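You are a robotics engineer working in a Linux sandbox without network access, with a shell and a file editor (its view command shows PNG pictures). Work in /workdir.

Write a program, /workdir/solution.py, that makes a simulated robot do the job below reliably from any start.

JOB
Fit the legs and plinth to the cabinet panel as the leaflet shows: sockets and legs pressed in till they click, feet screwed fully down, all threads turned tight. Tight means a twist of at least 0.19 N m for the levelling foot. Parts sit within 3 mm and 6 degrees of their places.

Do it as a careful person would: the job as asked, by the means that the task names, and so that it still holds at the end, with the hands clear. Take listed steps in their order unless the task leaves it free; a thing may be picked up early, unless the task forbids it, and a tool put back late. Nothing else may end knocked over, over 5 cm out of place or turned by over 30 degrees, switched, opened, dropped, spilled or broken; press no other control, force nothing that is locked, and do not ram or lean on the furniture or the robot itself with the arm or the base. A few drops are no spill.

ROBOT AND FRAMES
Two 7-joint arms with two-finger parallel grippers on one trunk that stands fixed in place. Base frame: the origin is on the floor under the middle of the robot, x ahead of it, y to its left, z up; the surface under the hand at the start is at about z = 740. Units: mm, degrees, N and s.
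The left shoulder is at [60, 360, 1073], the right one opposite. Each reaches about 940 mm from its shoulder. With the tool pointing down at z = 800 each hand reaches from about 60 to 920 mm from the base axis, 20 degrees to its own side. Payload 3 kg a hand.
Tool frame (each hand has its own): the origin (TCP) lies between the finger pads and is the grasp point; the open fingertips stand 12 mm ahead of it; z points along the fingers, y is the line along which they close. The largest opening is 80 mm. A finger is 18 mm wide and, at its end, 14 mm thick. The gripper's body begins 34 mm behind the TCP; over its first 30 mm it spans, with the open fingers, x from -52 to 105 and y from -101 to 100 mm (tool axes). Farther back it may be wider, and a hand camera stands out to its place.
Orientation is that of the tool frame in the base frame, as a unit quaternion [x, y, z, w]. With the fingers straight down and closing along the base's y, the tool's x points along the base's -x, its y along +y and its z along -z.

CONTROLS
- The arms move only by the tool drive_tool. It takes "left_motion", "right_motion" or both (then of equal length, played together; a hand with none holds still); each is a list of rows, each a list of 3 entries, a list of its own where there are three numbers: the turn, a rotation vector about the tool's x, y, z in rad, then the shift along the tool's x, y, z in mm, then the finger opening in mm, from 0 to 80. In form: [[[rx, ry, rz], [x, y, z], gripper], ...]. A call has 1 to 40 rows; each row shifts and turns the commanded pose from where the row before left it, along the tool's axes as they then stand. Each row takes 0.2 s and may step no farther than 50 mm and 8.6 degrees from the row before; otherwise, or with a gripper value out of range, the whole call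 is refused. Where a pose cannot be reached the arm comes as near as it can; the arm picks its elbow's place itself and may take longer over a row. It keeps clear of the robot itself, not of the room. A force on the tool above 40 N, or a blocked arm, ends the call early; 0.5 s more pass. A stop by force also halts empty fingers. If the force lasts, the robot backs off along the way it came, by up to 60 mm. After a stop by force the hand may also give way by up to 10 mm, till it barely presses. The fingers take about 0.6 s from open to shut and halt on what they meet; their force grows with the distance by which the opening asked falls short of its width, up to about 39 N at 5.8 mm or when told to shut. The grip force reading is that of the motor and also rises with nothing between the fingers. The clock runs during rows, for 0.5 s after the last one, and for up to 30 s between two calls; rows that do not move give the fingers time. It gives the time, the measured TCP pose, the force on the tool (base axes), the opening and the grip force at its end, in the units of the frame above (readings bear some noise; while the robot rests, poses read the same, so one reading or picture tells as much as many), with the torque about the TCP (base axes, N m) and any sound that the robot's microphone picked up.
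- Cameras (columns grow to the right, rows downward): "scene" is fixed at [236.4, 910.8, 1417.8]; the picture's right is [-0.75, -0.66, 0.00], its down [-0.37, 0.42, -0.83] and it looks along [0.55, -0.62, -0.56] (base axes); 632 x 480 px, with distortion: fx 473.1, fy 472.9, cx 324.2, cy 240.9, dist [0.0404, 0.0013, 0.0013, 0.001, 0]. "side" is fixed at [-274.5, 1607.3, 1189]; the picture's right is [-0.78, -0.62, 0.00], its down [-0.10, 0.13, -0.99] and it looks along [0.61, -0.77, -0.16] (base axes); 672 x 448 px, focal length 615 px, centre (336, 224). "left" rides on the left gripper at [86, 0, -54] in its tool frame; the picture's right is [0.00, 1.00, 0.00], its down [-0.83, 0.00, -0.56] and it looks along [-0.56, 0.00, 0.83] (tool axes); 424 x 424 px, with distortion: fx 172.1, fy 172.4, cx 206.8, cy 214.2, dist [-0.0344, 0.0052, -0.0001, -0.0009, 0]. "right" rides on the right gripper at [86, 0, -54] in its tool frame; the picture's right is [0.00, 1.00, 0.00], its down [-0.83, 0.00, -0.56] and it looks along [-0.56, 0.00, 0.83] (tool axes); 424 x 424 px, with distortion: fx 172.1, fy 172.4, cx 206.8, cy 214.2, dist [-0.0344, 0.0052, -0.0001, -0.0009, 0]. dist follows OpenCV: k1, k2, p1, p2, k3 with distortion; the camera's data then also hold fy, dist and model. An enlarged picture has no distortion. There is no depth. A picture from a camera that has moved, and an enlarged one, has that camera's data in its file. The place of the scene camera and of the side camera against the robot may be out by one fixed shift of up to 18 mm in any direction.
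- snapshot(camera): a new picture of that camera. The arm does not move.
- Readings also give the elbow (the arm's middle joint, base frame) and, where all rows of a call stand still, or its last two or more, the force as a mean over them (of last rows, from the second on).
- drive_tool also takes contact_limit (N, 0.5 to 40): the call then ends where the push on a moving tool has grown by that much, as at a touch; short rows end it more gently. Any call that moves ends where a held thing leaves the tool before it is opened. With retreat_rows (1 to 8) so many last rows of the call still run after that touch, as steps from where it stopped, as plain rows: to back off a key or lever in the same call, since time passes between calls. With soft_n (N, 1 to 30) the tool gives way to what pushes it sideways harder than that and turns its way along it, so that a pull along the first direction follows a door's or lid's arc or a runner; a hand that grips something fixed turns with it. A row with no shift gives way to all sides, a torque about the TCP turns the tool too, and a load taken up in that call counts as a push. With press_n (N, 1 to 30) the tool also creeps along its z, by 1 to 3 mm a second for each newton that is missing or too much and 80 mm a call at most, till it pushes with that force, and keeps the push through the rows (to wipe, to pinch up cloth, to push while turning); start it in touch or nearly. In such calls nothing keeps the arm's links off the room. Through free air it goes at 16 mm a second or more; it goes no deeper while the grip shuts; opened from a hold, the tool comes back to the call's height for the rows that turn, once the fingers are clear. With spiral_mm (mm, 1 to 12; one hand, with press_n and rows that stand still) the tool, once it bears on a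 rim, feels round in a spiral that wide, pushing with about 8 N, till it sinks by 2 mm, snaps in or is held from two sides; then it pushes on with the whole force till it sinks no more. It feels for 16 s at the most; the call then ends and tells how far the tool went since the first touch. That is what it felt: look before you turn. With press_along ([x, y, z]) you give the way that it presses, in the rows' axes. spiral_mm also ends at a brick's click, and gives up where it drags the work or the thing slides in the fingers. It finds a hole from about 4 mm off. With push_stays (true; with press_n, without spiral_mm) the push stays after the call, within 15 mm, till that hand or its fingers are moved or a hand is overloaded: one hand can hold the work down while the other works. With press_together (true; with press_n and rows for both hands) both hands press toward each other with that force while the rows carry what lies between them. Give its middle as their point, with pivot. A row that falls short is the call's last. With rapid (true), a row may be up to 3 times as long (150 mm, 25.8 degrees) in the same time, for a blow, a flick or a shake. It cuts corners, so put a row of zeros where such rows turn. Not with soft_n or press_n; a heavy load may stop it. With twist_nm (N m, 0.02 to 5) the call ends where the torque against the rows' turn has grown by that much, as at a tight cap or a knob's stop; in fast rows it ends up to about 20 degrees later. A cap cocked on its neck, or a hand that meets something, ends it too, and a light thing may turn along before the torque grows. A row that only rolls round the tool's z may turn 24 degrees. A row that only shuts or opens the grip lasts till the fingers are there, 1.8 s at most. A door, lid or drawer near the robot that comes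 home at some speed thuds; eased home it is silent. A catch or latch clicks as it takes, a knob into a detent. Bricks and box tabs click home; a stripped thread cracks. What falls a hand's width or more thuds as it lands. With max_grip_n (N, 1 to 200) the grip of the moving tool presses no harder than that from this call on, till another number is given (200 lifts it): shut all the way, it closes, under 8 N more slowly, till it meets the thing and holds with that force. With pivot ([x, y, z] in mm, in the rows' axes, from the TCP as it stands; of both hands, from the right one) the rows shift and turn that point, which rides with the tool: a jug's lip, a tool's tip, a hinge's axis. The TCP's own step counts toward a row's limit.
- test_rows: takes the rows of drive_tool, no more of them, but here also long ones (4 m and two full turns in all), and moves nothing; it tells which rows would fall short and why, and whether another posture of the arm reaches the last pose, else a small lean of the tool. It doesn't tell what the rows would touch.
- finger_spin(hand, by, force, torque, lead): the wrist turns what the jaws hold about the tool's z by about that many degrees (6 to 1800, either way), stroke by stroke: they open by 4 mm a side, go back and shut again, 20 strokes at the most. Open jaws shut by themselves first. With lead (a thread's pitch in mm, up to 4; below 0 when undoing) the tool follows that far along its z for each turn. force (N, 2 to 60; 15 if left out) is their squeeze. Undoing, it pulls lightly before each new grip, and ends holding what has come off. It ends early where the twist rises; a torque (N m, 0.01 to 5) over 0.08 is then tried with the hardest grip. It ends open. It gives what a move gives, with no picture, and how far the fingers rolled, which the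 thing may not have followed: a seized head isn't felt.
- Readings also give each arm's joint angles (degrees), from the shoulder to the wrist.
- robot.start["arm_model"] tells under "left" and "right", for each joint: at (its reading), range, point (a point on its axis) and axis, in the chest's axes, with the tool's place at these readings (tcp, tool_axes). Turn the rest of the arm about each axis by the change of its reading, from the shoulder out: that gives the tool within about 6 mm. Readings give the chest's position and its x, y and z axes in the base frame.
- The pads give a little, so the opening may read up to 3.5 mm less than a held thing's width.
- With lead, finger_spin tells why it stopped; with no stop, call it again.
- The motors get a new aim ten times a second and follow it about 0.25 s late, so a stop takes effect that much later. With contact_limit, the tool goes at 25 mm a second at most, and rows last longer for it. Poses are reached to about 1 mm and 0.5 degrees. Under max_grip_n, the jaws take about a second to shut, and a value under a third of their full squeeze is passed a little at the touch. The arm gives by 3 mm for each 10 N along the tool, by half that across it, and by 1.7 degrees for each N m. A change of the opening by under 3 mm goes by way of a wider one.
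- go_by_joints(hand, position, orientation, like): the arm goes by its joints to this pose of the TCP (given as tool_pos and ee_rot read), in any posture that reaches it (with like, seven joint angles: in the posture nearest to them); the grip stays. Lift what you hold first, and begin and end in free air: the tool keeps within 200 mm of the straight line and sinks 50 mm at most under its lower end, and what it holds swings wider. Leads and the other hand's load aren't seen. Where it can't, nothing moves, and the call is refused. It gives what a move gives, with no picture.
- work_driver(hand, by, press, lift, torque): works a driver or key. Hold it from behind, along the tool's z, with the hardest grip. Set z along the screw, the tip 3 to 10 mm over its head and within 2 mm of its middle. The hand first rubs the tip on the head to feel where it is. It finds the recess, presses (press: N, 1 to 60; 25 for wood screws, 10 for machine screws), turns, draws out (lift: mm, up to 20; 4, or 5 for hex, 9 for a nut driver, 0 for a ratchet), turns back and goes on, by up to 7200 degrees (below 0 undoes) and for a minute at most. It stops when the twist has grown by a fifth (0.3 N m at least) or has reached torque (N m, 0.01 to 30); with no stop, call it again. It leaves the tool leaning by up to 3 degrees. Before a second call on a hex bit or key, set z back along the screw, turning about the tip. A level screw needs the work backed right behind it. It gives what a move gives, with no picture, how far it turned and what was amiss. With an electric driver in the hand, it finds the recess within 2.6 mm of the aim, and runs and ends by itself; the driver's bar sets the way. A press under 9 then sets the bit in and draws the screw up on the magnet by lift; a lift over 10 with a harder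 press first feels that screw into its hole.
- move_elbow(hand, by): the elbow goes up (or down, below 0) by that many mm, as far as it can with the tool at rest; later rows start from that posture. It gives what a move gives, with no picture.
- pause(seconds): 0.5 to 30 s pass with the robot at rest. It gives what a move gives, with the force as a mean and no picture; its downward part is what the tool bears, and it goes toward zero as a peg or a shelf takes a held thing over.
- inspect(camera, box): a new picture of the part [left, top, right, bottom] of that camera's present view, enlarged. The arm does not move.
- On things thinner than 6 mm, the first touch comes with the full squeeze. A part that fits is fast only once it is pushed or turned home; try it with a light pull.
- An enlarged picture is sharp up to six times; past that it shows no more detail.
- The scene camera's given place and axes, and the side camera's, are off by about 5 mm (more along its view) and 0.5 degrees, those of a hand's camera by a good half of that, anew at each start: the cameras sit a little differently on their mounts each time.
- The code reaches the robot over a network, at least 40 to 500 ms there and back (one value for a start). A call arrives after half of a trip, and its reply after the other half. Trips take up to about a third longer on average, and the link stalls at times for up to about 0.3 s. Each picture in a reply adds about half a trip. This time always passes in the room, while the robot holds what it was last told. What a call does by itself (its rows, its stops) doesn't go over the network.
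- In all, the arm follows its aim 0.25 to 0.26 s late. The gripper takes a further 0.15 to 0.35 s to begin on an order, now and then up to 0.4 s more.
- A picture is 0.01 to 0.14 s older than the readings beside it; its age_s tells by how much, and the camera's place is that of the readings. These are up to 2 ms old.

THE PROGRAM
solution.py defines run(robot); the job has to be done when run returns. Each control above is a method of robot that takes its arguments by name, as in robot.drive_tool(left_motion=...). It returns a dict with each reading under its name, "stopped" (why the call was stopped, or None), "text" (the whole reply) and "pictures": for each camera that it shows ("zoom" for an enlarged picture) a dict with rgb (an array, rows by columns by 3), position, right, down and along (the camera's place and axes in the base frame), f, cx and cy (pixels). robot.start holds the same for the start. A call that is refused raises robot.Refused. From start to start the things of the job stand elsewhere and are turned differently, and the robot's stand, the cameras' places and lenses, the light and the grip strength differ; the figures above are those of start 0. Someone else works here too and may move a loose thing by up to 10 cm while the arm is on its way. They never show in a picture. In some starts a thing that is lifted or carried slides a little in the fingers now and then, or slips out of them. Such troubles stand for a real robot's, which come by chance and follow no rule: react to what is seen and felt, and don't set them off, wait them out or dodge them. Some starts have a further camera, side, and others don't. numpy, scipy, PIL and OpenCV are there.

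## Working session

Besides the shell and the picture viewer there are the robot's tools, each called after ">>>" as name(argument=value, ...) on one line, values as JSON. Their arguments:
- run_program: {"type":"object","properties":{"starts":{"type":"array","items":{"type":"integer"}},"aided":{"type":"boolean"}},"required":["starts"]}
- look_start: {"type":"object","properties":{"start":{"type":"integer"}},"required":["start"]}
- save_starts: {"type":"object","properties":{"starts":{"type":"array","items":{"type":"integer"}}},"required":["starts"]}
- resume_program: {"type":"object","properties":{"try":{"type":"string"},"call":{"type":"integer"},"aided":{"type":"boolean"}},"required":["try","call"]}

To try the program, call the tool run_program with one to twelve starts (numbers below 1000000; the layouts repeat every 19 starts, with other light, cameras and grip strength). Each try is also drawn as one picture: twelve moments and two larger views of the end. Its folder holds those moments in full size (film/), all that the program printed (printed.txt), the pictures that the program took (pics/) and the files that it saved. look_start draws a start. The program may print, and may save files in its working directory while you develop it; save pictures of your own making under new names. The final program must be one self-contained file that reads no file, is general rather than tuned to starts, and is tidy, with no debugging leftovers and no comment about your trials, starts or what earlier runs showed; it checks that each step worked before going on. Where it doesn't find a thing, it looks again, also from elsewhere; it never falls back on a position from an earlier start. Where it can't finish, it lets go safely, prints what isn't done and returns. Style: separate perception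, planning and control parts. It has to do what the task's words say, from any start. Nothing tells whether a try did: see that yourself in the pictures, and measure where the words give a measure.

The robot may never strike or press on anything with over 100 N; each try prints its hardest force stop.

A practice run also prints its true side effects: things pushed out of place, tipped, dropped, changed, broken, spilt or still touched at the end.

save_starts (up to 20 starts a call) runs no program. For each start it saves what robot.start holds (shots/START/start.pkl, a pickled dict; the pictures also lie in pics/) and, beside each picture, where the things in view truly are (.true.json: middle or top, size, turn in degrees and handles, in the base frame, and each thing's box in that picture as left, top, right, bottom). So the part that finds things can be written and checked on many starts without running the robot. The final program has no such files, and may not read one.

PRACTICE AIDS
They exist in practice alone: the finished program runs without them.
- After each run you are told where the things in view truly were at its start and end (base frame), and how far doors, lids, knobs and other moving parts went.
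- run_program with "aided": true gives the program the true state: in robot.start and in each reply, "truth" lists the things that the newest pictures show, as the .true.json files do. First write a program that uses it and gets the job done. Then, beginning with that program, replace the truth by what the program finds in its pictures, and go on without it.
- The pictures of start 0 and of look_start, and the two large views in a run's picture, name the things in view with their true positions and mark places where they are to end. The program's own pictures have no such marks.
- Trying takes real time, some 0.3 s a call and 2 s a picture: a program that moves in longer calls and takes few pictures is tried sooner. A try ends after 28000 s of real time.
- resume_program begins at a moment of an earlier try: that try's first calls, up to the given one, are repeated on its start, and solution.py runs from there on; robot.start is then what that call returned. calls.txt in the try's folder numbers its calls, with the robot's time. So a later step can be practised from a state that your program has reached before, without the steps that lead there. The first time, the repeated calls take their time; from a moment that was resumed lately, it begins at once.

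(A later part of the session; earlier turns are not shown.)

>>> run_program(starts=[154,155,156,157,158,159], aided=true)

```text
start 154: the program ran to its end; ended at 2481 s after 801 calls; force stops 0; side effects: none; picture: runs/042_start154/film.png
truly, at the start (base frame, mm): cabinet bottom panel middle [737.0, 215.0, 749.0], turned -97.0 degrees; plinth clip middle [587.0, -17.0, 749.0], turned -76.0 degrees; plinth clip middle [589.0, -142.0, 749.0], turned -101.0 degrees; cabinet plinth middle [732.0, -207.0, 816.0], turned -90.0 degrees; leg socket middle [611.0, 430.0, 767.0], turned -90.0 degrees; leg tube middle [613.0, 530.0, 806.0], turned -90.0 degrees; levelling foot middle [711.0, -35.0, 762.0], turned -125.0 degrees; leg socket middle [695.0, 430.0, 767.0], turned -90.0 degrees; leg tube middle [689.0, 530.0, 806.0], turned -90.0 degrees; levelling foot middle [700.0, -127.0, 762.0], turned -82.0 degrees; leg socket middle [779.0, 430.0, 767.0], turned -90.0 degrees; leg tube middle [765.0, 530.0, 806.0], turned -90.0 degrees; levelling foot middle [791.0, -39.0, 762.0], turned -89.0 degrees; leg socket middle [863.0, 430.0, 767.0], turned -90.0 degrees; leg tube middle [841.0, 530.0, 806.0], turned -90.0 degrees; levelling foot middle [872.0, -106.0, 762.0], turned -117.0 degrees
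truly, at the end (base frame, mm): cabinet bottom panel middle [691.0, 193.0, 749.0], turned 177.0 degrees; plinth clip middle [793.0, 119.0, 797.0], turned -92.0 degrees; plinth clip middle [582.0, 129.0, 797.0], turned -93.0 degrees; cabinet plinth middle [686.0, 92.0, 828.0], turned -92.0 degrees; leg socket middle [583.0, 137.0, 768.0], turned -3.0 degrees; leg tube middle [793.0, 127.0, 830.0], turned -91.0 degrees; levelling foot middle [793.0, 127.0, 886.0], turned -76.0 degrees; leg socket middle [800.0, 268.0, 768.0], turned 177.0 degrees; leg tube middle [801.0, 269.0, 830.0], turned -93.0 degrees; levelling foot middle [802.0, 269.0, 886.0], turned -59.0 degrees; leg socket middle [590.0, 278.0, 768.0], turned 177.0 degrees; leg tube middle [583.0, 137.0, 830.0], turned -93.0 degrees; levelling foot middle [582.0, 137.0, 885.0], turned -153.0 degrees; leg socket middle [793.0, 126.0, 768.0], turned -3.0 degrees; leg tube middle [590.0, 278.0, 830.0], turned -93.0 degrees; levelling foot middle [591.0, 278.0, 885.0], turned -76.0 degrees
socket 3: the socket slipped out of the fingers
clip 4: the clip is not where it was expected
clip 4: the clip was let go
clip 4: the clip was let go
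foot 4: the foot was let go
foot 4: the foot was let go
foot 2: the foot slipped out of the fingers
All parts are fitted.

start 155: the program ran to its end; ended at 2661 s after 868 calls; force stops 0; side effects: none; picture: runs/042_start155/film.png
truly, at the start (base frame, mm): cabinet bottom panel middle [760.0, 213.0, 749.0], turned -96.0 degrees; plinth clip middle [606.0, -37.0, 749.0], turned -70.0 degrees; plinth clip middle [620.0, -128.0, 749.0], turned -82.0 degrees; cabinet plinth middle [732.0, -207.0, 816.0], turned -90.0 degrees; leg socket middle [611.0, 430.0, 767.0], turned -90.0 degrees; leg tube middle [613.0, 530.0, 806.0], turned -90.0 degrees; levelling foot middle [694.0, -13.0, 762.0], turned -105.0 degrees; leg socket middle [695.0, 430.0, 767.0], turned -90.0 degrees; leg tube middle [689.0, 530.0, 806.0], turned -90.0 degrees; levelling foot middle [714.0, -95.0, 762.0], turned -85.0 degrees; leg socket middle [779.0, 430.0, 767.0], turned -90.0 degrees; leg tube middle [765.0, 530.0, 806.0], turned -90.0 degrees; levelling foot middle [779.0, -7.0, 762.0], turned -112.0 degrees; leg socket middle [863.0, 430.0, 767.0], turned -90.0 degrees; leg tube middle [841.0, 530.0, 806.0], turned -90.0 degrees; levelling foot middle [866.0, -140.0, 762.0], turned -73.0 degrees
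truly, at the end (base frame, mm): cabinet bottom panel middle [690.0, 199.0, 749.0], turned 179.0 degrees; plinth clip middle [585.0, 130.0, 797.0], turned -90.0 degrees; plinth clip middle [795.0, 128.0, 797.0], turned -89.0 degrees; cabinet plinth middle [731.0, -357.0, 810.0], turned -90.0 degrees; leg socket middle [586.0, 280.0, 768.0], turned -1.0 degrees; leg tube middle [795.0, 136.0, 830.0], turned -88.0 degrees; levelling foot middle [796.0, 278.0, 886.0], turned -70.0 degrees; leg socket middle [796.0, 278.0, 768.0], turned 179.0 degrees; leg tube middle [796.0, 278.0, 830.0], turned -88.0 degrees; levelling foot middle [818.0, 53.0, 762.0], turned -82.0 degrees; leg socket middle [795.0, 136.0, 768.0], turned 179.0 degrees; leg tube middle [585.0, 137.0, 830.0], turned -90.0 degrees; levelling foot middle [795.0, 136.0, 886.0], turned 180.0 degrees; leg socket middle [585.0, 138.0, 768.0], turned 179.0 degrees; leg tube middle [586.0, 280.0, 830.0], turned -90.0 degrees; levelling foot middle [585.0, 137.0, 886.0], turned -38.0 degrees
socket 1: the socket slipped out of the fingers
socket 3: the socket slipped out of the fingers
clip 3: the clip was let go
clip 3: the clip was let go
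clip 4: the clip slipped out of the fingers
foot 3: the foot was let go
foot 4: the foot was let go
foot 2: no foot can be brought within reach
foot 2: no foot can be brought within reach
foot 2: no foot can be brought within reach
foot 2: no foot can be brought within reach
foot 2: no foot can be brought within reach
foot 2: no foot can be brought within reach
foot 2: no foot can be brought within reach
foot 2: no foot can be brought within reach
Not done: foot 2, the plinth

start 156: the program ran to its end; ended at 2244 s after 762 calls; force stops 0; side effects: none; picture: runs/042_start156/film.png
truly, at the start (base frame, mm): cabinet bottom panel middle [738.0, 176.0, 749.0], turned -89.0 degrees; plinth clip middle [577.0, -4.0, 749.0], turned -87.0 degrees; plinth clip middle [610.0, -89.0, 749.0], turned -74.0 degrees; cabinet plinth middle [732.0, -207.0, 816.0], turned -90.0 degrees; leg socket middle [611.0, 430.0, 767.0], turned -90.0 degrees; leg tube middle [613.0, 530.0, 806.0], turned -90.0 degrees; levelling foot middle [685.0, -23.0, 762.0], turned -92.0 degrees; leg socket middle [695.0, 430.0, 767.0], turned -90.0 degrees; leg tube middle [689.0, 530.0, 806.0], turned -90.0 degrees; levelling foot middle [688.0, -98.0, 762.0], turned -79.0 degrees; leg socket middle [779.0, 430.0, 767.0], turned -90.0 degrees; leg tube middle [765.0, 530.0, 806.0], turned -90.0 degrees; levelling foot middle [770.0, -30.0, 762.0], turned -86.0 degrees; leg socket middle [863.0, 430.0, 767.0], turned -90.0 degrees; leg tube middle [841.0, 530.0, 806.0], turned -90.0 degrees; levelling foot middle [835.0, -146.0, 762.0], turned -70.0 degrees
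truly, at the end (base frame, mm): cabinet bottom panel middle [698.0, 206.0, 749.0], turned -175.0 degrees; plinth clip middle [809.0, 145.0, 797.0], turned -85.0 degrees; plinth clip middle [599.0, 128.0, 797.0], turned -85.0 degrees; cabinet plinth middle [706.0, 104.0, 828.0], turned -85.0 degrees; leg socket middle [587.0, 277.0, 768.0], turned 5.0 degrees; leg tube middle [808.0, 153.0, 830.0], turned -86.0 degrees; levelling foot middle [809.0, 152.0, 886.0], turned 163.0 degrees; leg socket middle [796.0, 294.0, 768.0], turned -175.0 degrees; leg tube middle [797.0, 294.0, 830.0], turned -85.0 degrees; levelling foot middle [797.0, 295.0, 886.0], turned -88.0 degrees; leg socket middle [808.0, 153.0, 768.0], turned -175.0 degrees; leg tube middle [599.0, 136.0, 830.0], turned -85.0 degrees; levelling foot middle [600.0, 136.0, 886.0], turned -44.0 degrees; leg socket middle [599.0, 136.0, 768.0], turned -175.0 degrees; leg tube middle [587.0, 278.0, 830.0], turned -86.0 degrees; levelling foot middle [587.0, 278.0, 885.0], turned 1.0 degrees
clip 3: the clip was let go
clip 3: the clip was let go
foot 3: the foot was let go
foot 1: the foot is not where it was expected
foot 1: the foot is not where it was expected
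foot 1: the foot was let go
All parts are fitted.

start 157: the program ran to its end; ended at 1889 s after 585 calls; force stops 1, the hardest at 40 N; side effects: none; picture: runs/042_start157/film.png
truly, at the start (base frame, mm): cabinet bottom panel middle [800.0, 189.0, 749.0], turned -96.0 degrees; plinth clip middle [585.0, -5.0, 749.0], turned -107.0 degrees; plinth clip middle [595.0, -138.0, 749.0], turned -62.0 degrees; cabinet plinth middle [732.0, -207.0, 816.0], turned -90.0 degrees; leg socket middle [611.0, 430.0, 767.0], turned -90.0 degrees; leg tube middle [613.0, 530.0, 806.0], turned -90.0 degrees; levelling foot middle [603.0, 105.0, 762.0], turned -70.0 degrees; leg socket middle [695.0, 430.0, 767.0], turned -90.0 degrees; leg tube middle [689.0, 530.0, 806.0], turned -90.0 degrees; levelling foot middle [720.0, -124.0, 762.0], turned -94.0 degrees; leg socket middle [779.0, 430.0, 767.0], turned -90.0 degrees; leg tube middle [765.0, 530.0, 806.0], turned -90.0 degrees; levelling foot middle [716.0, -26.0, 762.0], turned -95.0 degrees; leg socket middle [863.0, 430.0, 767.0], turned -90.0 degrees; leg tube middle [841.0, 530.0, 806.0], turned -90.0 degrees; levelling foot middle [904.0, -130.0, 762.0], turned -56.0 degrees
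truly, at the end (base frame, mm): cabinet bottom panel middle [688.0, 194.0, 749.0], turned 179.0 degrees; plinth clip middle [794.0, 122.0, 797.0], turned -81.0 degrees; plinth clip middle [793.0, 121.0, 815.0], turned -90.0 degrees; cabinet plinth middle [732.0, -207.0, 816.0], turned -90.0 degrees; leg socket middle [584.0, 275.0, 768.0], turned -1.0 degrees; leg tube middle [792.0, 130.0, 830.0], turned -91.0 degrees; levelling foot middle [629.0, 671.0, 762.0], turned -70.0 degrees; leg socket middle [794.0, 272.0, 768.0], turned 179.0 degrees; leg tube middle [794.0, 272.0, 830.0], turned -89.0 degrees; levelling foot middle [720.0, -124.0, 762.0], turned -94.0 degrees; leg socket middle [793.0, 130.0, 768.0], turned 179.0 degrees; leg tube middle [583.0, 133.0, 830.0], turned -91.0 degrees; levelling foot middle [716.0, -26.0, 762.0], turned -95.0 degrees; leg socket middle [583.0, 133.0, 768.0], turned 179.0 degrees; leg tube middle [584.0, 275.0, 830.0], turned -90.0 degrees; levelling foot middle [904.0, -130.0, 762.0], turned -56.0 degrees
clip 3: the clip was let go
clip 3: a clip is not in sight
clip 3: a clip is not in sight
clip 3: a clip is not in sight
clip 3: a clip is not in sight
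clip 3: a clip is not in sight
clip 3: the clip was let go
clip 3: the clip is not where it was expected
Not done: clip 3, clip 4, foot 3, foot 1, foot 4, foot 2, the plinth

start 158: the program ran to its end; ended at 1162 s after 461 calls; force stops 2, the hardest at 40 N; side effects: none; picture: runs/042_start158/film.png
truly, at the start (base frame, mm): cabinet bottom panel middle [805.0, 175.0, 749.0], turned -89.0 degrees; plinth clip middle [600.0, 77.0, 749.0], turned -128.0 degrees; plinth clip middle [598.0, -38.0, 749.0], turned -100.0 degrees; cabinet plinth middle [732.0, -207.0, 816.0], turned -90.0 degrees; leg socket middle [611.0, 430.0, 767.0], turned -90.0 degrees; leg tube middle [613.0, 530.0, 806.0], turned -90.0 degrees; levelling foot middle [697.0, -29.0, 762.0], turned -107.0 degrees; leg socket middle [695.0, 430.0, 767.0], turned -90.0 degrees; leg tube middle [689.0, 530.0, 806.0], turned -90.0 degrees; levelling foot middle [710.0, -126.0, 762.0], turned -91.0 degrees; leg socket middle [779.0, 430.0, 767.0], turned -90.0 degrees; leg tube middle [765.0, 530.0, 806.0], turned -90.0 degrees; levelling foot middle [780.0, -34.0, 762.0], turned -101.0 degrees; leg socket middle [863.0, 430.0, 767.0], turned -90.0 degrees; leg tube middle [841.0, 530.0, 806.0], turned -90.0 degrees; levelling foot middle [891.0, -44.0, 762.0], turned -71.0 degrees
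truly, at the end (base frame, mm): cabinet bottom panel middle [690.0, 195.0, 749.0], turned -180.0 degrees; plinth clip middle [625.0, 664.0, 749.0], turned -129.0 degrees; plinth clip middle [598.0, -38.0, 749.0], turned -100.0 degrees; cabinet plinth middle [732.0, -207.0, 816.0], turned -90.0 degrees; leg socket middle [585.0, 275.0, 768.0], turned 0.0 degrees; leg tube middle [795.0, 133.0, 830.0], turned -90.0 degrees; levelling foot middle [697.0, -29.0, 762.0], turned -107.0 degrees; leg socket middle [795.0, 275.0, 768.0], turned -180.0 degrees; leg tube middle [695.0, 388.0, 764.0], turned 3.0 degrees; levelling foot middle [710.0, -126.0, 762.0], turned -91.0 degrees; leg socket middle [795.0, 133.0, 768.0], turned -180.0 degrees; leg tube middle [765.0, 530.0, 806.0], turned -90.0 degrees; levelling foot middle [780.0, -34.0, 762.0], turned -101.0 degrees; leg socket middle [586.0, 133.0, 767.0], turned -180.0 degrees; leg tube middle [841.0, 530.0, 806.0], turned -90.0 degrees; levelling foot middle [891.0, -44.0, 762.0], turned -71.0 degrees
leg 1: the leg was let go
leg 1: the fingers did not close on the leg
leg 1: the fingers did not close on the leg
leg 1: the fingers did not close on the leg
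leg 1: the fingers did not close on the leg
leg 1: the fingers did not close on the leg
leg 1: the fingers did not close on the leg
leg 1: the fingers did not close on the leg
Not done: leg 1, leg 4, leg 2, clip 3, clip 4, foot 3, foot 1, foot 4, foot 2, the plinth

start 159: the program ran to its end; ended at 1844 s after 630 calls; force stops 0; side effects: none; picture: runs/042_start159/film.png
truly, at the start (base frame, mm): cabinet bottom panel middle [788.0, 216.0, 749.0], turned -100.0 degrees; plinth clip middle [619.0, -12.0, 749.0], turned -119.0 degrees; plinth clip middle [602.0, -142.0, 749.0], turned -104.0 degrees; cabinet plinth middle [732.0, -207.0, 816.0], turned -90.0 degrees; leg socket middle [611.0, 430.0, 767.0], turned -90.0 degrees; leg tube middle [613.0, 530.0, 806.0], turned -90.0 degrees; levelling foot middle [695.0, -40.0, 762.0], turned -90.0 degrees; leg socket middle [695.0, 430.0, 767.0], turned -90.0 degrees; leg tube middle [689.0, 530.0, 806.0], turned -90.0 degrees; levelling foot middle [680.0, -131.0, 762.0], turned -97.0 degrees; leg socket middle [779.0, 430.0, 767.0], turned -90.0 degrees; leg tube middle [765.0, 530.0, 806.0], turned -90.0 degrees; levelling foot middle [827.0, -29.0, 762.0], turned -85.0 degrees; leg socket middle [863.0, 430.0, 767.0], turned -90.0 degrees; leg tube middle [841.0, 530.0, 806.0], turned -90.0 degrees; levelling foot middle [841.0, -113.0, 762.0], turned -86.0 degrees
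truly, at the end (base frame, mm): cabinet bottom panel middle [694.0, 198.0, 749.0], turned -180.0 degrees; plinth clip middle [799.0, 127.0, 797.0], turned -89.0 degrees; plinth clip middle [690.0, -31.0, 749.0], turned 29.0 degrees; cabinet plinth middle [732.0, -207.0, 816.0], turned -90.0 degrees; leg socket middle [589.0, 277.0, 768.0], turned 0.0 degrees; leg tube middle [799.0, 136.0, 830.0], turned -90.0 degrees; levelling foot middle [716.0, 11.0, 762.0], turned -98.0 degrees; leg socket middle [799.0, 278.0, 768.0], turned -180.0 degrees; leg tube middle [799.0, 278.0, 830.0], turned -89.0 degrees; levelling foot middle [630.0, 671.0, 762.0], turned -95.0 degrees; leg socket middle [799.0, 136.0, 768.0], turned -180.0 degrees; leg tube middle [589.0, 135.0, 830.0], turned -90.0 degrees; levelling foot middle [827.0, -29.0, 762.0], turned -85.0 degrees; leg socket middle [589.0, 135.0, 768.0], turned -180.0 degrees; leg tube middle [588.0, 278.0, 830.0], turned -91.0 degrees; levelling foot middle [841.0, -113.0, 762.0], turned -86.0 degrees
clip 4: the clip was let go
clip 4: the clip was let go
clip 4: a clip is not in sight
clip 4: a clip is not in sight
clip 4: a clip is not in sight
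clip 4: a clip is not in sight
clip 4: a clip is not in sight
clip 4: a clip is not in sight
Not done: clip 4, foot 3, foot 1, foot 4, foot 2, the plinth
```

```bash
cd /workdir && ls dev dev/src && wc -l dev/src/*.py && cat dev/src/e_job.py
```

```text
dev:
build.py
camlib.py
cases_clip.pkl
cases_foot.pkl
cases_leg.pkl
cases_leg2.pkl
cases_socket.pkl
ctx.sh
dims.py
e1.py
ed.py
final_v1.py
final_v2.py
held_set.py
hooks.py
judge.py
mc.py
mont.py
off.py
plansim.py
samp.py
showfits.py
src
src_v1
stray_set.py
sum.sh
t9.py
t_free.py
x0.py
x1.py
x_drop.py
x_late.py
x_legs.py
x_shallow.py
x_skew.py
x_slip.py

dev/src:
a_base.py
b_perc.py
c_plan.py
d_ctrl.py
e_job.py
   279 dev/src/a_base.py
   528 dev/src/b_perc.py
   618 dev/src/c_plan.py
   146 dev/src/d_ctrl.py
   706 dev/src/e_job.py
  2277 total
# ======================================================================================
# The job
# ======================================================================================

PARKING = {"left": (600, 700, 1040), "right": (690, -480, 1040)}
LOOKOUTS = {"left": [(660, 520, 1020), (760, 380, 1020), (680, 200, 1020)],
            "right": [(660, -20, 1020), (740, -120, 1020), (620, -130, 1020)]}
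LOOKOUT_CHANGES = [((0, 0, 0), 0), ((20, 70, -30), 40), ((20, -70, -30), -40)]
CALIBRATION_VIEWS = {"left": [(70, 230, -15), (0, 200, 15), (-80, 210, 0), (-160, 210, 0)],
                     "right": [(20, 210, 0), (85, 200, 15), (150, 210, 0)]}
SEARCH_AREA = (540, -300), (1000, 780)
STRAY_AREA = (530, -500), (965, 900)
PLINTH_STATIONS, LEG_ORDER = (2, 3), (2, 0, 3, 1)
NUDGES = [(np.zeros(3), 0)] + [(heading(angle) * 1.3, 0) for angle in (0, 180, 90, 270)]
TWISTS = [(np.zeros(3), angle) for angle in (4, -4, 8, -8)]
THREAD_PITCH, FOOT_TORQUE = 3.0, 0.28
PAD_TWIST = 2.0
ATTEMPTS = 8


class Missing(Failure):
    """A part is not where it was last seen."""


class Job:
    def __init__(self, robot):
        self.arms = self.left, self.right = Arm(robot, "left"), Arm(robot, "right")
        self.reaches = [arm.reach for arm in self.arms]
        self.bench = Bench()
        self.lookout_changes = itertools.cycle(LOOKOUT_CHANGES)

    # ---- getting about

    def route(self, arm, goal):
        return plan_route(arm.reach, arm.aim, goal, arm.width, arm.load, self.bench.obstacles(), self.bench.table)

    def carry(self, arm, goal):
        """Take a load slowly to goal; if it brushes against something, see how it hangs and go on."""
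        for _ in range(3):
            try:
                return arm.move(*self.route(arm, goal), step=32, rest=0, contact_limit=4)
            except Blocked:
                self.rise(arm, 25)
                self.watch_load(arm)
        raise Blocked(f"the {arm.load.shape.name} keeps meeting something")

    def go(self, arm, goal):
        if arm.load:
            self.carry(arm, goal)
        else:
            arm.move(*self.route(arm, goal), step=45)
        arm.trim(0.5)

    def park(self, arm):
        if apart(arm.aim.p, PARKING[arm.side]) > 20:
            self.go(arm, tool_pose(PARKING[arm.side], *((0,) if arm.load is None else attitude(arm.aim))))

    def travel(self, arm, goal):
        self.park(self.right if arm is self.left else self.left)
        if arm.wound_up and not arm.load:
            self.park(arm)
            arm.unwind()
        self.go(arm, goal)

    def rise(self, arm, height):
        arm.move(arm.reach.pulled_in(arm.aim.raised(height)), step=15)

    def release(self, arm, opening, height):
        """Open the fingers and draw them back along the tool."""
        arm.load = None
        arm.grip(opening)
        arm.move(arm.aim.shifted(-arm.aim.R[:, 2] * height), step=15)

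    # ---- looking

    def look(self, arm, points=None, things=()):
        """A view that knows of the load and these things as standing in the way."""
        view = arm.look(points)
        view.screens += [(thing.shape, thing.pose) for thing in things if thing.shape in SPECS]
        if arm.load:
            view.screens.append((arm.load.shape, arm.pose * arm.load.pose))
        return view

    def close_up(self, arm, shape, pose):
        others = [thing for thing in self.bench.obstacles()
                  if thing.shape is not shape or np.linalg.norm(thing.pose.p - pose.p) > 20]
        return self.look(arm, np.vstack([pose(shape.points) + shift for shift in circle(8, 0, 4)]), others)

    def tour(self, arm, poses, points=None, things=()):
        views = []
        for pose in poses:
            self.travel(arm, pose)
            views.append(self.look(arm, points, things))
        return views

    def look_around(self, arm, change, things=()):
        shift, yaw = change
        if not arm.load:
            arm.opening = 80.0
        return self.tour(arm, [tool_pose(np.add(place, shift), yaw) for place in LOOKOUTS[arm.side]], None, things)

    def touch_panel(self):
        """Take the panel's height by touch."""
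        arm, panel = self.left, self.bench.panel
        tool = tool_pose(panel.p + UP * FINGERTIP, 0)
        arm.opening = 0.0
        self.travel(arm, tool.raised(40))
        arm.move(tool.raised(12))
        if arm.feel(tool.raised(-12), 5) < 2:
            raise Failure("the panel is not under the fingers")
        self.bench.panel = panel.raised(arm.pose.p[2] - tool.p[2])
        self.rise(arm, 20)
        arm.opening = 80.0

    def calibrate_camera(self, arm, panel_doubt):
        known = self.bench.panel
        views = self.tour(arm, [viewpoint(arm.reach, known.p, *view) for view in CALIBRATION_VIEWS[arm.side]])
        panel = find_panel(views[-1:], known.p - 300, known.p + 300, known.p[2])
        if panel is None or apart(panel.p, known.p) < 15:
            panel = known
        for reach in (14, 3):
            sightings = sight_holes(panel, views, reach)
            if len(sightings) < 12:
                raise Failure("the panel's holes do not show clearly")
            mount, panel, error = calibrate(panel, sightings, panel_doubt)
            for view in views:
                view.camera = view.given * mount
        if error > 0.6:
            raise Failure("the views of the panel do not agree")
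        arm.mount, self.bench.panel = mount, panel

    def survey(self):
        """Find the panel, check both cameras against its holes, and find the parts as they are laid out."""
        self.bench, change = Bench(), next(self.lookout_changes)
        bench, left_views = self.bench, self.look_around(self.left, change)
        bench.panel = find_panel(left_views, *SEARCH_AREA, TABLE + PANEL_THICKNESS)
        if bench.panel is None:
            raise Failure("the panel is not in sight")
        self.touch_panel()
        self.calibrate_camera(self.left, 20)
        self.calibrate_camera(self.right, 0.2)
        for view in left_views:
            view.camera = view.given * self.left.mount
        right_views = self.look_around(self.right, change)
        tops = {shape: bench.table + SPECS[shape].lying for shape in SIGNATURES}
        found = [Thing(shape, pose) for shape, pose in find_parts(tops, left_views + right_views, *SEARCH_AREA)
                 if not bench.on_panel(pose.p)]
        things = [Thing(PLINTH, self.seek_plinth(right_views))]
        for shape in SIGNATURES:
            alike = [thing for thing in found if thing.shape is shape][:KIT[shape]]
            if len(alike) < KIT[shape] and shape in (SOCKET, LEG):
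                raise Failure(f"a {shape.name} is not in sight")
            things += alike
        bench.racks = racks_under(things, bench.table)
        for thing in things:
            bench.add(thing.shape, thing.pose)
        if self.lacking():
            self.take_stock()

    def seek_plinth(self, views):
        pose = find_plinth(views, (580, -440), (900, 0), self.bench.table + SPECS[PLINTH].lying)
        if pose is None:
            raise Failure("the plinth is not in sight")
        return refine(PLINTH, pose, views, (5, 5, 5, 0, 0, 2), (6, 4, 3, 2))[0]

    def lacking(self):
        return self.bench.lacking([arm.load for arm in self.arms if arm.load])

    def take_stock(self):
        """Look round, forget the parts that have left their places, and find those that have fallen or been moved."""
        bench, change = self.bench, next(self.lookout_changes)
        views = [view for arm in self.arms for view in self.look_around(arm, change, bench.fixtures())]
        views.append(self.look(self.left, None, bench.fixtures()))
        bench.loose = [thing for thing in bench.loose
                       if thing.shape is PLINTH or is_there(thing.shape, thing.pose, views) is not False]
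        for view in views:
            view.screens += [(thing.shape, thing.pose) for thing in bench.loose]
        for shape in self.lacking():
            if shape is PLINTH:
                bench.add(PLINTH, self.seek_plinth(views))
            elif any(self.examine(shape, place) for place in strays(shape, views, *STRAY_AREA, bench.panel)):
                for view in views:
                    view.screens.append((shape, bench.loose[-1].pose))
            elif not self.seek_on_legs(shape):
                raise Failure(f"a {shape.name} is not in sight")

    def seek_on_legs(self, shape):
        """See whether a clip or a foot has fallen onto a leg."""
        bench, arm = self.bench, self.left
        for station in {CLIP: PLINTH_STATIONS, FOOT: LEG_ORDER}.get(shape, ()):
            if (LEG, station) in bench.fitted and (shape, station) not in bench.fitted:
                seat = bench.seat(shape, station)
                self.travel(arm, viewpoint(arm.reach, seat.p, bench.seat(CLIP, station).yaw + 180, 210, 10))
                view = self.close_up(arm, shape, seat)
                heights = np.outer(np.arange(0, 22 if shape is FOOT else 2, 1.0), UP)
                if search(shape, seat, [view], sums(grid(1.5, 0.5), heights), (0,), 1.0)[1] > 0.35:
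                    bench.mark_fitted(shape, station)
                    return True
        return False

    def examine(self, shape, place):
        """Look at a place from three sides; if such a part lies there, note how."""
        bench, length = self.bench, SPECS[shape].length
        arm = min(self.arms, key=lambda arm: apart(place, arm.reach.shoulder))
        outward, radius = bearing(place - arm.reach.shoulder), 40 + length / 2
        space = place + np.vstack([circle(radius, -20, 8), circle(0.7 * radius, 35, 8), UP * length])
        if not arm.load:
            arm.opening = 80.0
        poses = [viewpoint(arm.reach, place, outward + side, 220, 22) for side in (-80, 0, 80)]
        pose, quality = Tumbled(shape, self.tour(arm, poses, space, bench.obstacles()), bench.floor).find(place)
        if quality < 0.28 or any(thing.distance(Thing(shape, pose).middle) < 0 for thing in bench.loose):
            return False
        bench.add(shape, pose)
        return True

    def find_panel_again(self, reach, spin):
        bench = self.bench
        views = self.tour(self.left, [viewpoint(self.left.reach, bench.panel.p, 0, 330)])
        pose, quality = locate(bench.assembly_shape(), bench.panel, views, reach, spin)
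        if quality < 0.3:
            raise Failure("the panel is not where it was left")
        bench.panel = pose

    def sight(self, arm, shape, guess, spin=0.0, reach=7.0):
        pose, quality = locate(shape, guess, [self.close_up(arm, shape, guess)], reach, spin)
        if quality < 0.3:
            raise Missing(f"the {shape.name} is not where it was expected")
        return pose

    def sight_load(self, arm):
        """The load's place in the fingers, or None if it does not show."""
        load = arm.load
        guess = arm.pose * load.pose
        pose, quality = locate_held(load.shape, guess, arm.look(guess(load.shape.whole.points * 1.1)))
        if quality < 0.3:
            return None
        place = arm.pose.inverse() * pose
        return between_pads(PLINTH, place) if load.shape is PLINTH else place

    def watch_load(self, arm):
        """Note it if the load has moved in the fingers; gives how far."""
        place = self.sight_load(arm) or arm.load.pose
        shift = np.linalg.norm(place.p - arm.load.pose.p)
        if shift > 4 or place.angle_to(arm.load.pose) > 4:
            arm.load.pose = place
        return shift

    def check_load(self, arm):
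        place = self.sight_load(arm)
        if place is None:
            raise Failure(f"the {arm.load.shape.name} does not show in the fingers")
        arm.load.pose = place

    # ---- loose parts

    def final_grasp(self, arm, thing):
        return plan_grasp(arm.reach, thing, self.bench.obstacles(thing), self.bench.table)

    def close_on(self, arm, grasp):
        """Bring the fingers round a part and shut them; gives the tool's pose at that moment."""
        name = grasp.thing.shape.name
        arm.move(grasp.back(28), step=20)
        arm.home_in(grasp.back(17), 1.8)
        if arm.feel(grasp.tool, 6, step=5) > 3.5:
            raise Missing(f"the fingers met something on their way to the {name}")
        tool = arm.pose
        arm.grip(0)
        if abs(arm.width - grasp.width) > 3.5:
            raise Missing(f"the fingers did not close on the {name}")
        return tool

    def pick(self, arm, grasp):
        thing = grasp.thing
        arm.opening = grasp.opening
        self.travel(arm, grasp.back(48))
        try:
            seen = self.sight(arm, thing.shape, thing.pose, {CLIP: 60, SOCKET: 4, PLINTH: 2}.get(thing.shape, 0))
            if seen.angle_to(thing.pose) > 18:
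                raise Missing(f"the {thing.shape.name} has been turned")
            if thing.shape is PLINTH:
                seen = seen * Pose(((seen.inverse() * thing.pose).p[0], 0, 0))
            grasp = grasp.moved(seen)
            tool = self.close_on(arm, grasp)
        except Missing:
            self.bench.loose.remove(thing)
            raise
        self.bench.loose.remove(thing)
        arm.grasp, arm.load = grasp, Grasp(grasp.thing, tool).load
        self.rise(arm, 20)
        if grasp.final and self.watch_load(arm) > 8:
            arm.feel(grasp.tool, 3)
            self.bench.loose.append(grasp.thing)
            self.release(arm, grasp.opening, 30)
            self.pick(arm, grasp)

    def set_down(self, arm, pose):
        """Lower the load till it touches at this pose and let go; if it is not upright, see how it comes to lie."""
        load, tool = arm.load, pose * arm.load.pose.inverse()
        self.travel(arm, tool.raised(28))
        arm.close_in(tool, (25, 22))
        if arm.feel(tool.raised(-7), 3) < 1:
            raise Failure(f"there is nothing under the {load.shape.name}")
        rest = arm.pose * load.pose
        rest = Thing(load.shape, rest.raised(pose.p[2] - rest.p[2]))
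        if pose.tilt < 1:
            self.bench.add(rest.shape, rest.pose)
        self.release(arm, arm.grasp.opening, arm.grasp.overhang + 40)
        if pose.tilt >= 1 and not self.examine(rest.shape, rest.middle):
            raise Missing(f"the {rest.shape.name} is not where it was put")

    def put_back(self, arm):
        """Set a load down, on a free spot if it can stand there, else where it came from."""
< truncated lines 364-426 >
...n None
        if not any(self.make_room(thing) for thing in things):
            raise Failure(f"no {shape.name} can be brought within reach")

    def fetch(self, shape):
        """Have a part of this shape in the left hand, grasped so that it can be fitted."""
        for arm in self.arms:
            if arm.load and not (arm.load.shape is shape and arm.grasp.final):
                self.put_back(arm)
        for _ in range(10):
            if self.left.load:
                return
            self.work_toward(shape)
        raise Failure(f"no {shape.name} could be fetched")

    # ---- fitting

    def sight_station(self, base, station):
        """Look at the holes or the part at this station and correct the panel's place by it."""
        bench = self.bench
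        guess = bench.panel * Pose(STATIONS[station]) if base is HOLE_PAIR else bench.seat(base, station)
        bench.panel = bench.panel.shifted(self.sight(self.left, base, guess).p - guess.p)

    def line_up(self, shape, station, base, drop):
        """Hold the load above its base on the panel, look at both, and give the tool pose that seats it."""
        arm, bench = self.left, self.bench
        seat = bench.seat(shape, station)
        tool = tool_for(arm.reach, seat, arm.load)
        if tool is None:
            raise Failure(f"the place of the {shape.name} is out of reach")
        turned = seat.inverse() * tool * arm.load.pose
        self.travel(arm, arm.reach.pulled_in(tool.raised(drop + SPECS[shape].hover)))
        self.check_load(arm)
        self.sight_station(base, station)
        return bench.seat(shape, station) * turned * arm.load.pose.inverse()

    def enter(self, tool, drop, slack):
        """Lower the load the last drop mm, to within slack of tool, feeling about if it lands on the rim.

        A socket that will not go in is taken to have its pegs the other way round.
        """
        arm = self.left
        arm.close_in(tool, (drop + 22, drop + 12, drop + 6))
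        arm.heard = ""
        for shift, twist in NUDGES + TWISTS * (arm.load.shape is LEG):
            nudged = tool.shifted(shift).turned(UP * twist)
            arm.settle(nudged.raised(drop + 3), 0.25)
            if arm.feel(nudged, 7) > slack:
                arm.press(11)
            if arm.pose.p[2] - tool.p[2] < slack:
                return
            arm.move(Pose(arm.pose.p + UP * 4, arm.aim.R))
        self.rise(arm, drop + 20)
        if arm.load.shape is SOCKET:
            arm.load.pose = arm.load.pose * Pose.level((0, 0, 0), 90)
        raise Failure(f"the {arm.load.shape.name} did not go in")

    def click_in(self, shape, station, base, drop):
        """Push a part in; gives whether it clicked at its proper depth."""
        arm, bench = self.left, self.bench
        self.fetch(shape)
        tool = self.line_up(shape, station, base, drop)
        self.enter(tool, drop, 8.5)
        arm.press(26)
        arm.relax()
        bench.panel = bench.panel.shifted((arm.pose.p - tool.p) * [1, 1, 0])
        bench.mark_fitted(shape, station)
        home = "snap" in arm.heard and abs(arm.pose.p[2] - tool.p[2]) < 2
        self.release(arm, SPECS[shape].opening, SPECS[shape].depth + 24)
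        return home

    def press_home(self, shape, station, force, opening=0.0):
        """Push on a fitted part with the fingertips; their height then tells whether it is home."""
        arm = self.left
        top = self.bench.seat(shape, station)
        tool = tool_pose(top.p + UP * FINGERTIP, top.yaw + 90 * round((attitude(arm.aim)[0] - top.yaw) / 90))
        if apart(arm.aim.p, tool.p) > 10 or arm.aim.p[2] > tool.p[2] + 25:
            tool = tool_pose(tool.p, top.yaw + 180)
            self.travel(arm, tool.raised(40))
        arm.move(tool.raised(14))
        arm.grip(opening)
        arm.feel(tool.raised(-3 - force / 1.6), force, step=1.2)
        excess = arm.pose.p[2] - tool.p[2]
        self.rise(arm, 45)
        if abs(excess) > 1.8:
            raise Failure(f"the {shape.name} stands {excess:.1f} mm too high")

    def fit_socket(self, station):
        if (SOCKET, station) not in self.bench.fitted:
            self.click_in(SOCKET, station, HOLE_PAIR, 11)
        self.press_home(SOCKET, station, 25, opening=12)

    def way_for_panel(self):
        drag = plan_drag(self.left.reach, self.bench, [station for _, station in self.bench.fitted] or range(4))
        if drag is None:
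            raise Failure("the panel is out of reach")
        return drag

    def fit_first_socket(self):
        """Fit the socket by which the panel can be pulled to where both hands can work on it."""
        self.fit_socket(self.way_for_panel().station)

    def move_panel(self):
        arm, bench, drag = self.left, self.bench, self.way_for_panel()
        self.empty_hands()
        for thing in drag.blockers:
            self.clear_away(thing, [Thing(PANEL, pose) for pose in drag.path[::4] + drag.path[-1:]])
        self.take_stock()
        drag = self.way_for_panel()
        if drag.blockers:
            raise Failure("a part lies in the panel's way")
        arm.opening = SPECS[SOCKET].opening
        self.travel(arm, (bench.panel * drag.handle).raised(50))
        self.sight_station(SOCKET, drag.station)
        self.close_on(arm, Grasp(Thing(SOCKET, bench.seat(SOCKET, drag.station)), bench.panel * drag.handle))
        path = panel_path(bench.panel, drag.path[-1], drag.pivot_x)
        twist = np.clip(wrap(path[-1].yaw - bench.panel.yaw) / 4, -PAD_TWIST, PAD_TWIST)
        try:
            arm.move(*[(pose * drag.handle).turned(UP * twist).raised(1) for pose in path], rest=0, contact_limit=25)
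        finally:
            pulled = arm.pose.turned(-UP * twist) * drag.handle.inverse()
            bench.panel = Pose.level((*pulled.p[:2], bench.panel.p[2]), pulled.yaw)
        self.release(arm, SPECS[SOCKET].opening, 45)
        self.find_panel_again(20, 8)

    def free_the_parts(self):
        """Move the parts that the legs would shut in."""
        self.empty_hands()
        for _ in range(3):
            if not any(self.relay(thing, self.bench.finished()) for thing in shut_in(self.reaches, self.bench)):
                return

    def fit_leg(self, station):
        if (LEG, station) in self.bench.fitted or not self.click_in(LEG, station, SOCKET, 20):
            self.press_home(LEG, station, 20)
        else:
            self.rise(self.left, 20)

    def sight_clip(self, station):
        arm, seat = self.left, self.bench.seat(CLIP, station)
        self.travel(arm, viewpoint(arm.reach, seat.p, seat.yaw + 180, 210, 10))
        return self.sight(arm, CLIP, seat, 120)

    def align_clip(self, station):
        """See that a clip's head points at the plinth's place, turning it on its leg if need be; gives its pose."""
        arm = self.right
        for _ in range(6):
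            pose = self.sight_clip(station)
            skew = wrap(pose.yaw - self.bench.seat(CLIP, station).yaw)
            if abs(skew) < 4:
                return pose
            self.put_back(arm)
            tool = plan_pinch(arm.reach, self.bench, station, skew)
            if tool is None:
                break
            arm.opening = 80.0
            self.travel(arm, arm.reach.pulled_in(tool.shifted(-tool.R[:, 2] * 45)))
            arm.home_in(tool.shifted(-tool.R[:, 2] * 25), 1.5)
            arm.feel(tool, 5, step=4)
            arm.grip(20)
            self.release(arm, 40, 45)
        raise Failure("a clip cannot be turned toward the plinth's place")

    def fit_clip(self, station):
        arm = self.left
        if (CLIP, station) not in self.bench.fitted:
            self.fetch(CLIP)
            free_fall = SPECS[LEG].seated - SPECS[CLIP].seated - 31
            tool = self.line_up(CLIP, station, LEG, free_fall + 49).raised(free_fall)
            arm.move(tool.raised(56), step=20)
            self.enter(tool, 19, 4)
            self.release(arm, 50, 60)
            self.bench.mark_fitted(CLIP, station)
        self.sight_clip(station)

    def fit_foot(self, station):
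        arm, spec = self.left, SPECS[FOOT]
        if (FOOT, station) in self.bench.fitted:
            tool = tool_pose(self.bench.seat(FOOT, station).p - UP * 2, 0)
            arm.opening = spec.opening
            self.travel(arm, tool.raised(50))
            arm.feel(tool, 6, step=5)
        else:
            self.fetch(FOOT)
            tool = self.line_up(FOOT, station, LEG, 28)
            self.enter(tool.raised(8), 20, 10)
            self.bench.mark_fitted(FOOT, station)
            slide, arm.load = arm.load.pose.p[2] + spec.depth, None
            if slide > 3:
                arm.grip(spec.opening)
                arm.move(arm.aim.raised(-slide), step=5)
        tight = any(arm.screw(1800, FOOT_TORQUE, THREAD_PITCH) for _ in range(3))
        self.release(arm, 80, 30)
        if not tight:
            raise Failure("the foot did not come tight")
        self.press_home(FOOT, station, 5)

    def plinth_seat(self):
        """The plinth's seat as the rings of the two clips give it."""
        rings = [self.align_clip(station).p for station in PLINTH_STATIONS]
        middle = Pose.level((rings[0] + rings[1]) / 2, bearing(rings[0] - rings[1]))
        return middle * Pose((0, -CLIP_REACH - 6.5, SPECS[PLINTH].seated - SPECS[CLIP].seated))

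    def watch_plinth(self, guess):
        """The plinth's pose as the left camera sees it from across the panel."""
        view = self.close_up(self.left, PLINTH, guess)
        view.screens.append((HAND_SHAPE, self.right.pose))
        pose, quality = locate_board(guess, view)
        if quality < 0.3:
            raise Failure("the plinth does not show where it should be")
        return pose

    def watch_held_plinth(self):
        arm = self.right
        pose = self.watch_plinth(arm.pose * arm.load.pose)
        arm.load.pose = arm.pose.inverse() * pose
        return pose

    def slide_on_plinth(self, seat):
        """Bring the plinth down beside the feet, lay it against the clips' heads, and slide it down on them."""
        arm, along, inward = self.right, seat.R[:, 0], seat.R[:, 1]
        self.watch_held_plinth()
        for nudge in (0, 1.5, -1.5, 3, -3):
            for gap, gain in ((15, 0.5), (9, 0.5), (5, 0.35)):
                arm.settle(seat.shifted(-inward * gap).raised(30) * arm.load.pose.inverse(), gain)
            self.watch_held_plinth()
            tool = seat.shifted(along * nudge + inward) * arm.load.pose.inverse()
            arm.settle(tool.raised(28), 0)
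            arm.feel(tool.raised(-2), 6)
            if is_seated(self.watch_held_plinth(), seat.shifted(along * nudge)):
                return arm.move(arm.aim.shifted(-inward))
            arm.move(tool.raised(32), step=5)
        arm.move(tool.shifted(-inward * 35).raised(32), step=10)
        raise Failure("the plinth did not slide onto the clips")

    def centre_on_sockets(self, seat):
        """The plinth's seat, drawn along its length toward the middle of the sockets, as the rings have some play."""
        guesses = [self.bench.seat(SOCKET, station) for station in PLINTH_STATIONS]
        sockets = [locate(SOCKET, guess, [self.close_up(self.left, SOCKET, guess)], 8)[0].p for guess in guesses]
        return seat * Pose((np.clip(seat.inverse()(np.mean(sockets, 0))[0] / 2, -1, 1), 0, 0))

    def centre_plinth(self, seat):
        arm, along = self.right, seat.R[:, 0]
        for _ in range(3):
            offset = (seat.p - self.watch_held_plinth().p) @ along
            if abs(offset) < 0.6:
                return
            arm.move(arm.aim.shifted(along * offset))

    def leave_plinth(self, seat):
        self.release(self.right, 30, 50)
        self.bench.add(PLINTH, seat)
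        pose = self.watch_plinth(seat)
        if not is_seated(pose, seat):
            self.plinth().pose = pose
            raise Failure("the plinth did not stay in its place")
        self.bench.loose.remove(self.plinth())
        self.bench.mark_fitted(PLINTH, 0)

    def fit_plinth(self):
        arm, seat = self.right, self.plinth_seat()
        inward = seat.R[:, 1]
        if not arm.load:
            self.pick_plinth()
        self.travel(arm, seat.shifted(-inward * 35).raised(30) * arm.load.pose.inverse())
        self.go(self.left, viewpoint(self.left.reach, seat.p - UP * 70, bearing(-inward), 240, 30))
        centred = self.centre_on_sockets(seat)
        self.slide_on_plinth(seat)
        self.centre_plinth(centred)
        self.leave_plinth(centred)

    # ---- the whole

    def steps(self):
        yield "finding the parts", self.survey
        yield "the first socket", self.fit_first_socket
        yield "moving the panel", self.move_panel
        yield "freeing the parts", self.free_the_parts
        for name, fit, stations in (("socket", self.fit_socket, range(4)), ("leg", self.fit_leg, LEG_ORDER),
                                    ("clip", self.fit_clip, PLINTH_STATIONS), ("foot", self.fit_foot, LEG_ORDER)):
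            for station in stations:
                yield f"{name} {station + 1}", functools.partial(fit, station)
        yield "the plinth", self.fit_plinth

    def withdraw(self, arm):
        """Lift a hand clear, opening it if it is not carrying anything."""
        if arm.aim.p[2] < 1000:
            if not arm.load and arm.opening == 0:
                arm.grip(min(80.0, arm.width + 12))
            self.rise(arm, min(120, 1000 - arm.aim.p[2]))

    def attempt(self, name, step):
        """Do a step; after a trouble, draw back, look at everything again and repeat it."""
        for count in range(ATTEMPTS):
            try:
                if count:
                    self.withdraw(self.left)
                    self.withdraw(self.right)
                    if step != self.survey:
                        self.find_panel_again(120, 40)
                        if count % 2 == 0:
                            self.empty_hands()
                        self.take_stock()
                step()
                return True
            except Failure as trouble:
                print(f"{name}: {trouble}")
        return False

    def work(self):
        """Do the steps in their order; gives the names of those that are not done."""
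        steps = list(self.steps())
        for done, (name, step) in enumerate(steps):
            if not self.attempt(name, step):
                return [name for name, _ in steps[done:]]
        return []

    def finish(self):
        """Put back what is still held and take both hands away."""
        for arm in self.arms:
            for action in (self.withdraw, self.put_back, self.withdraw, self.park):
                try:
                    action(arm)
                except Failure as trouble:
                    print(f"clearing the {arm.side} hand: {trouble}")


def run(robot):
    job = Job(robot)
    not_done = job.work()
    job.finish()
    print("Not done: " + ", ".join(not_done) if not_done else "All parts are fitted.")
```

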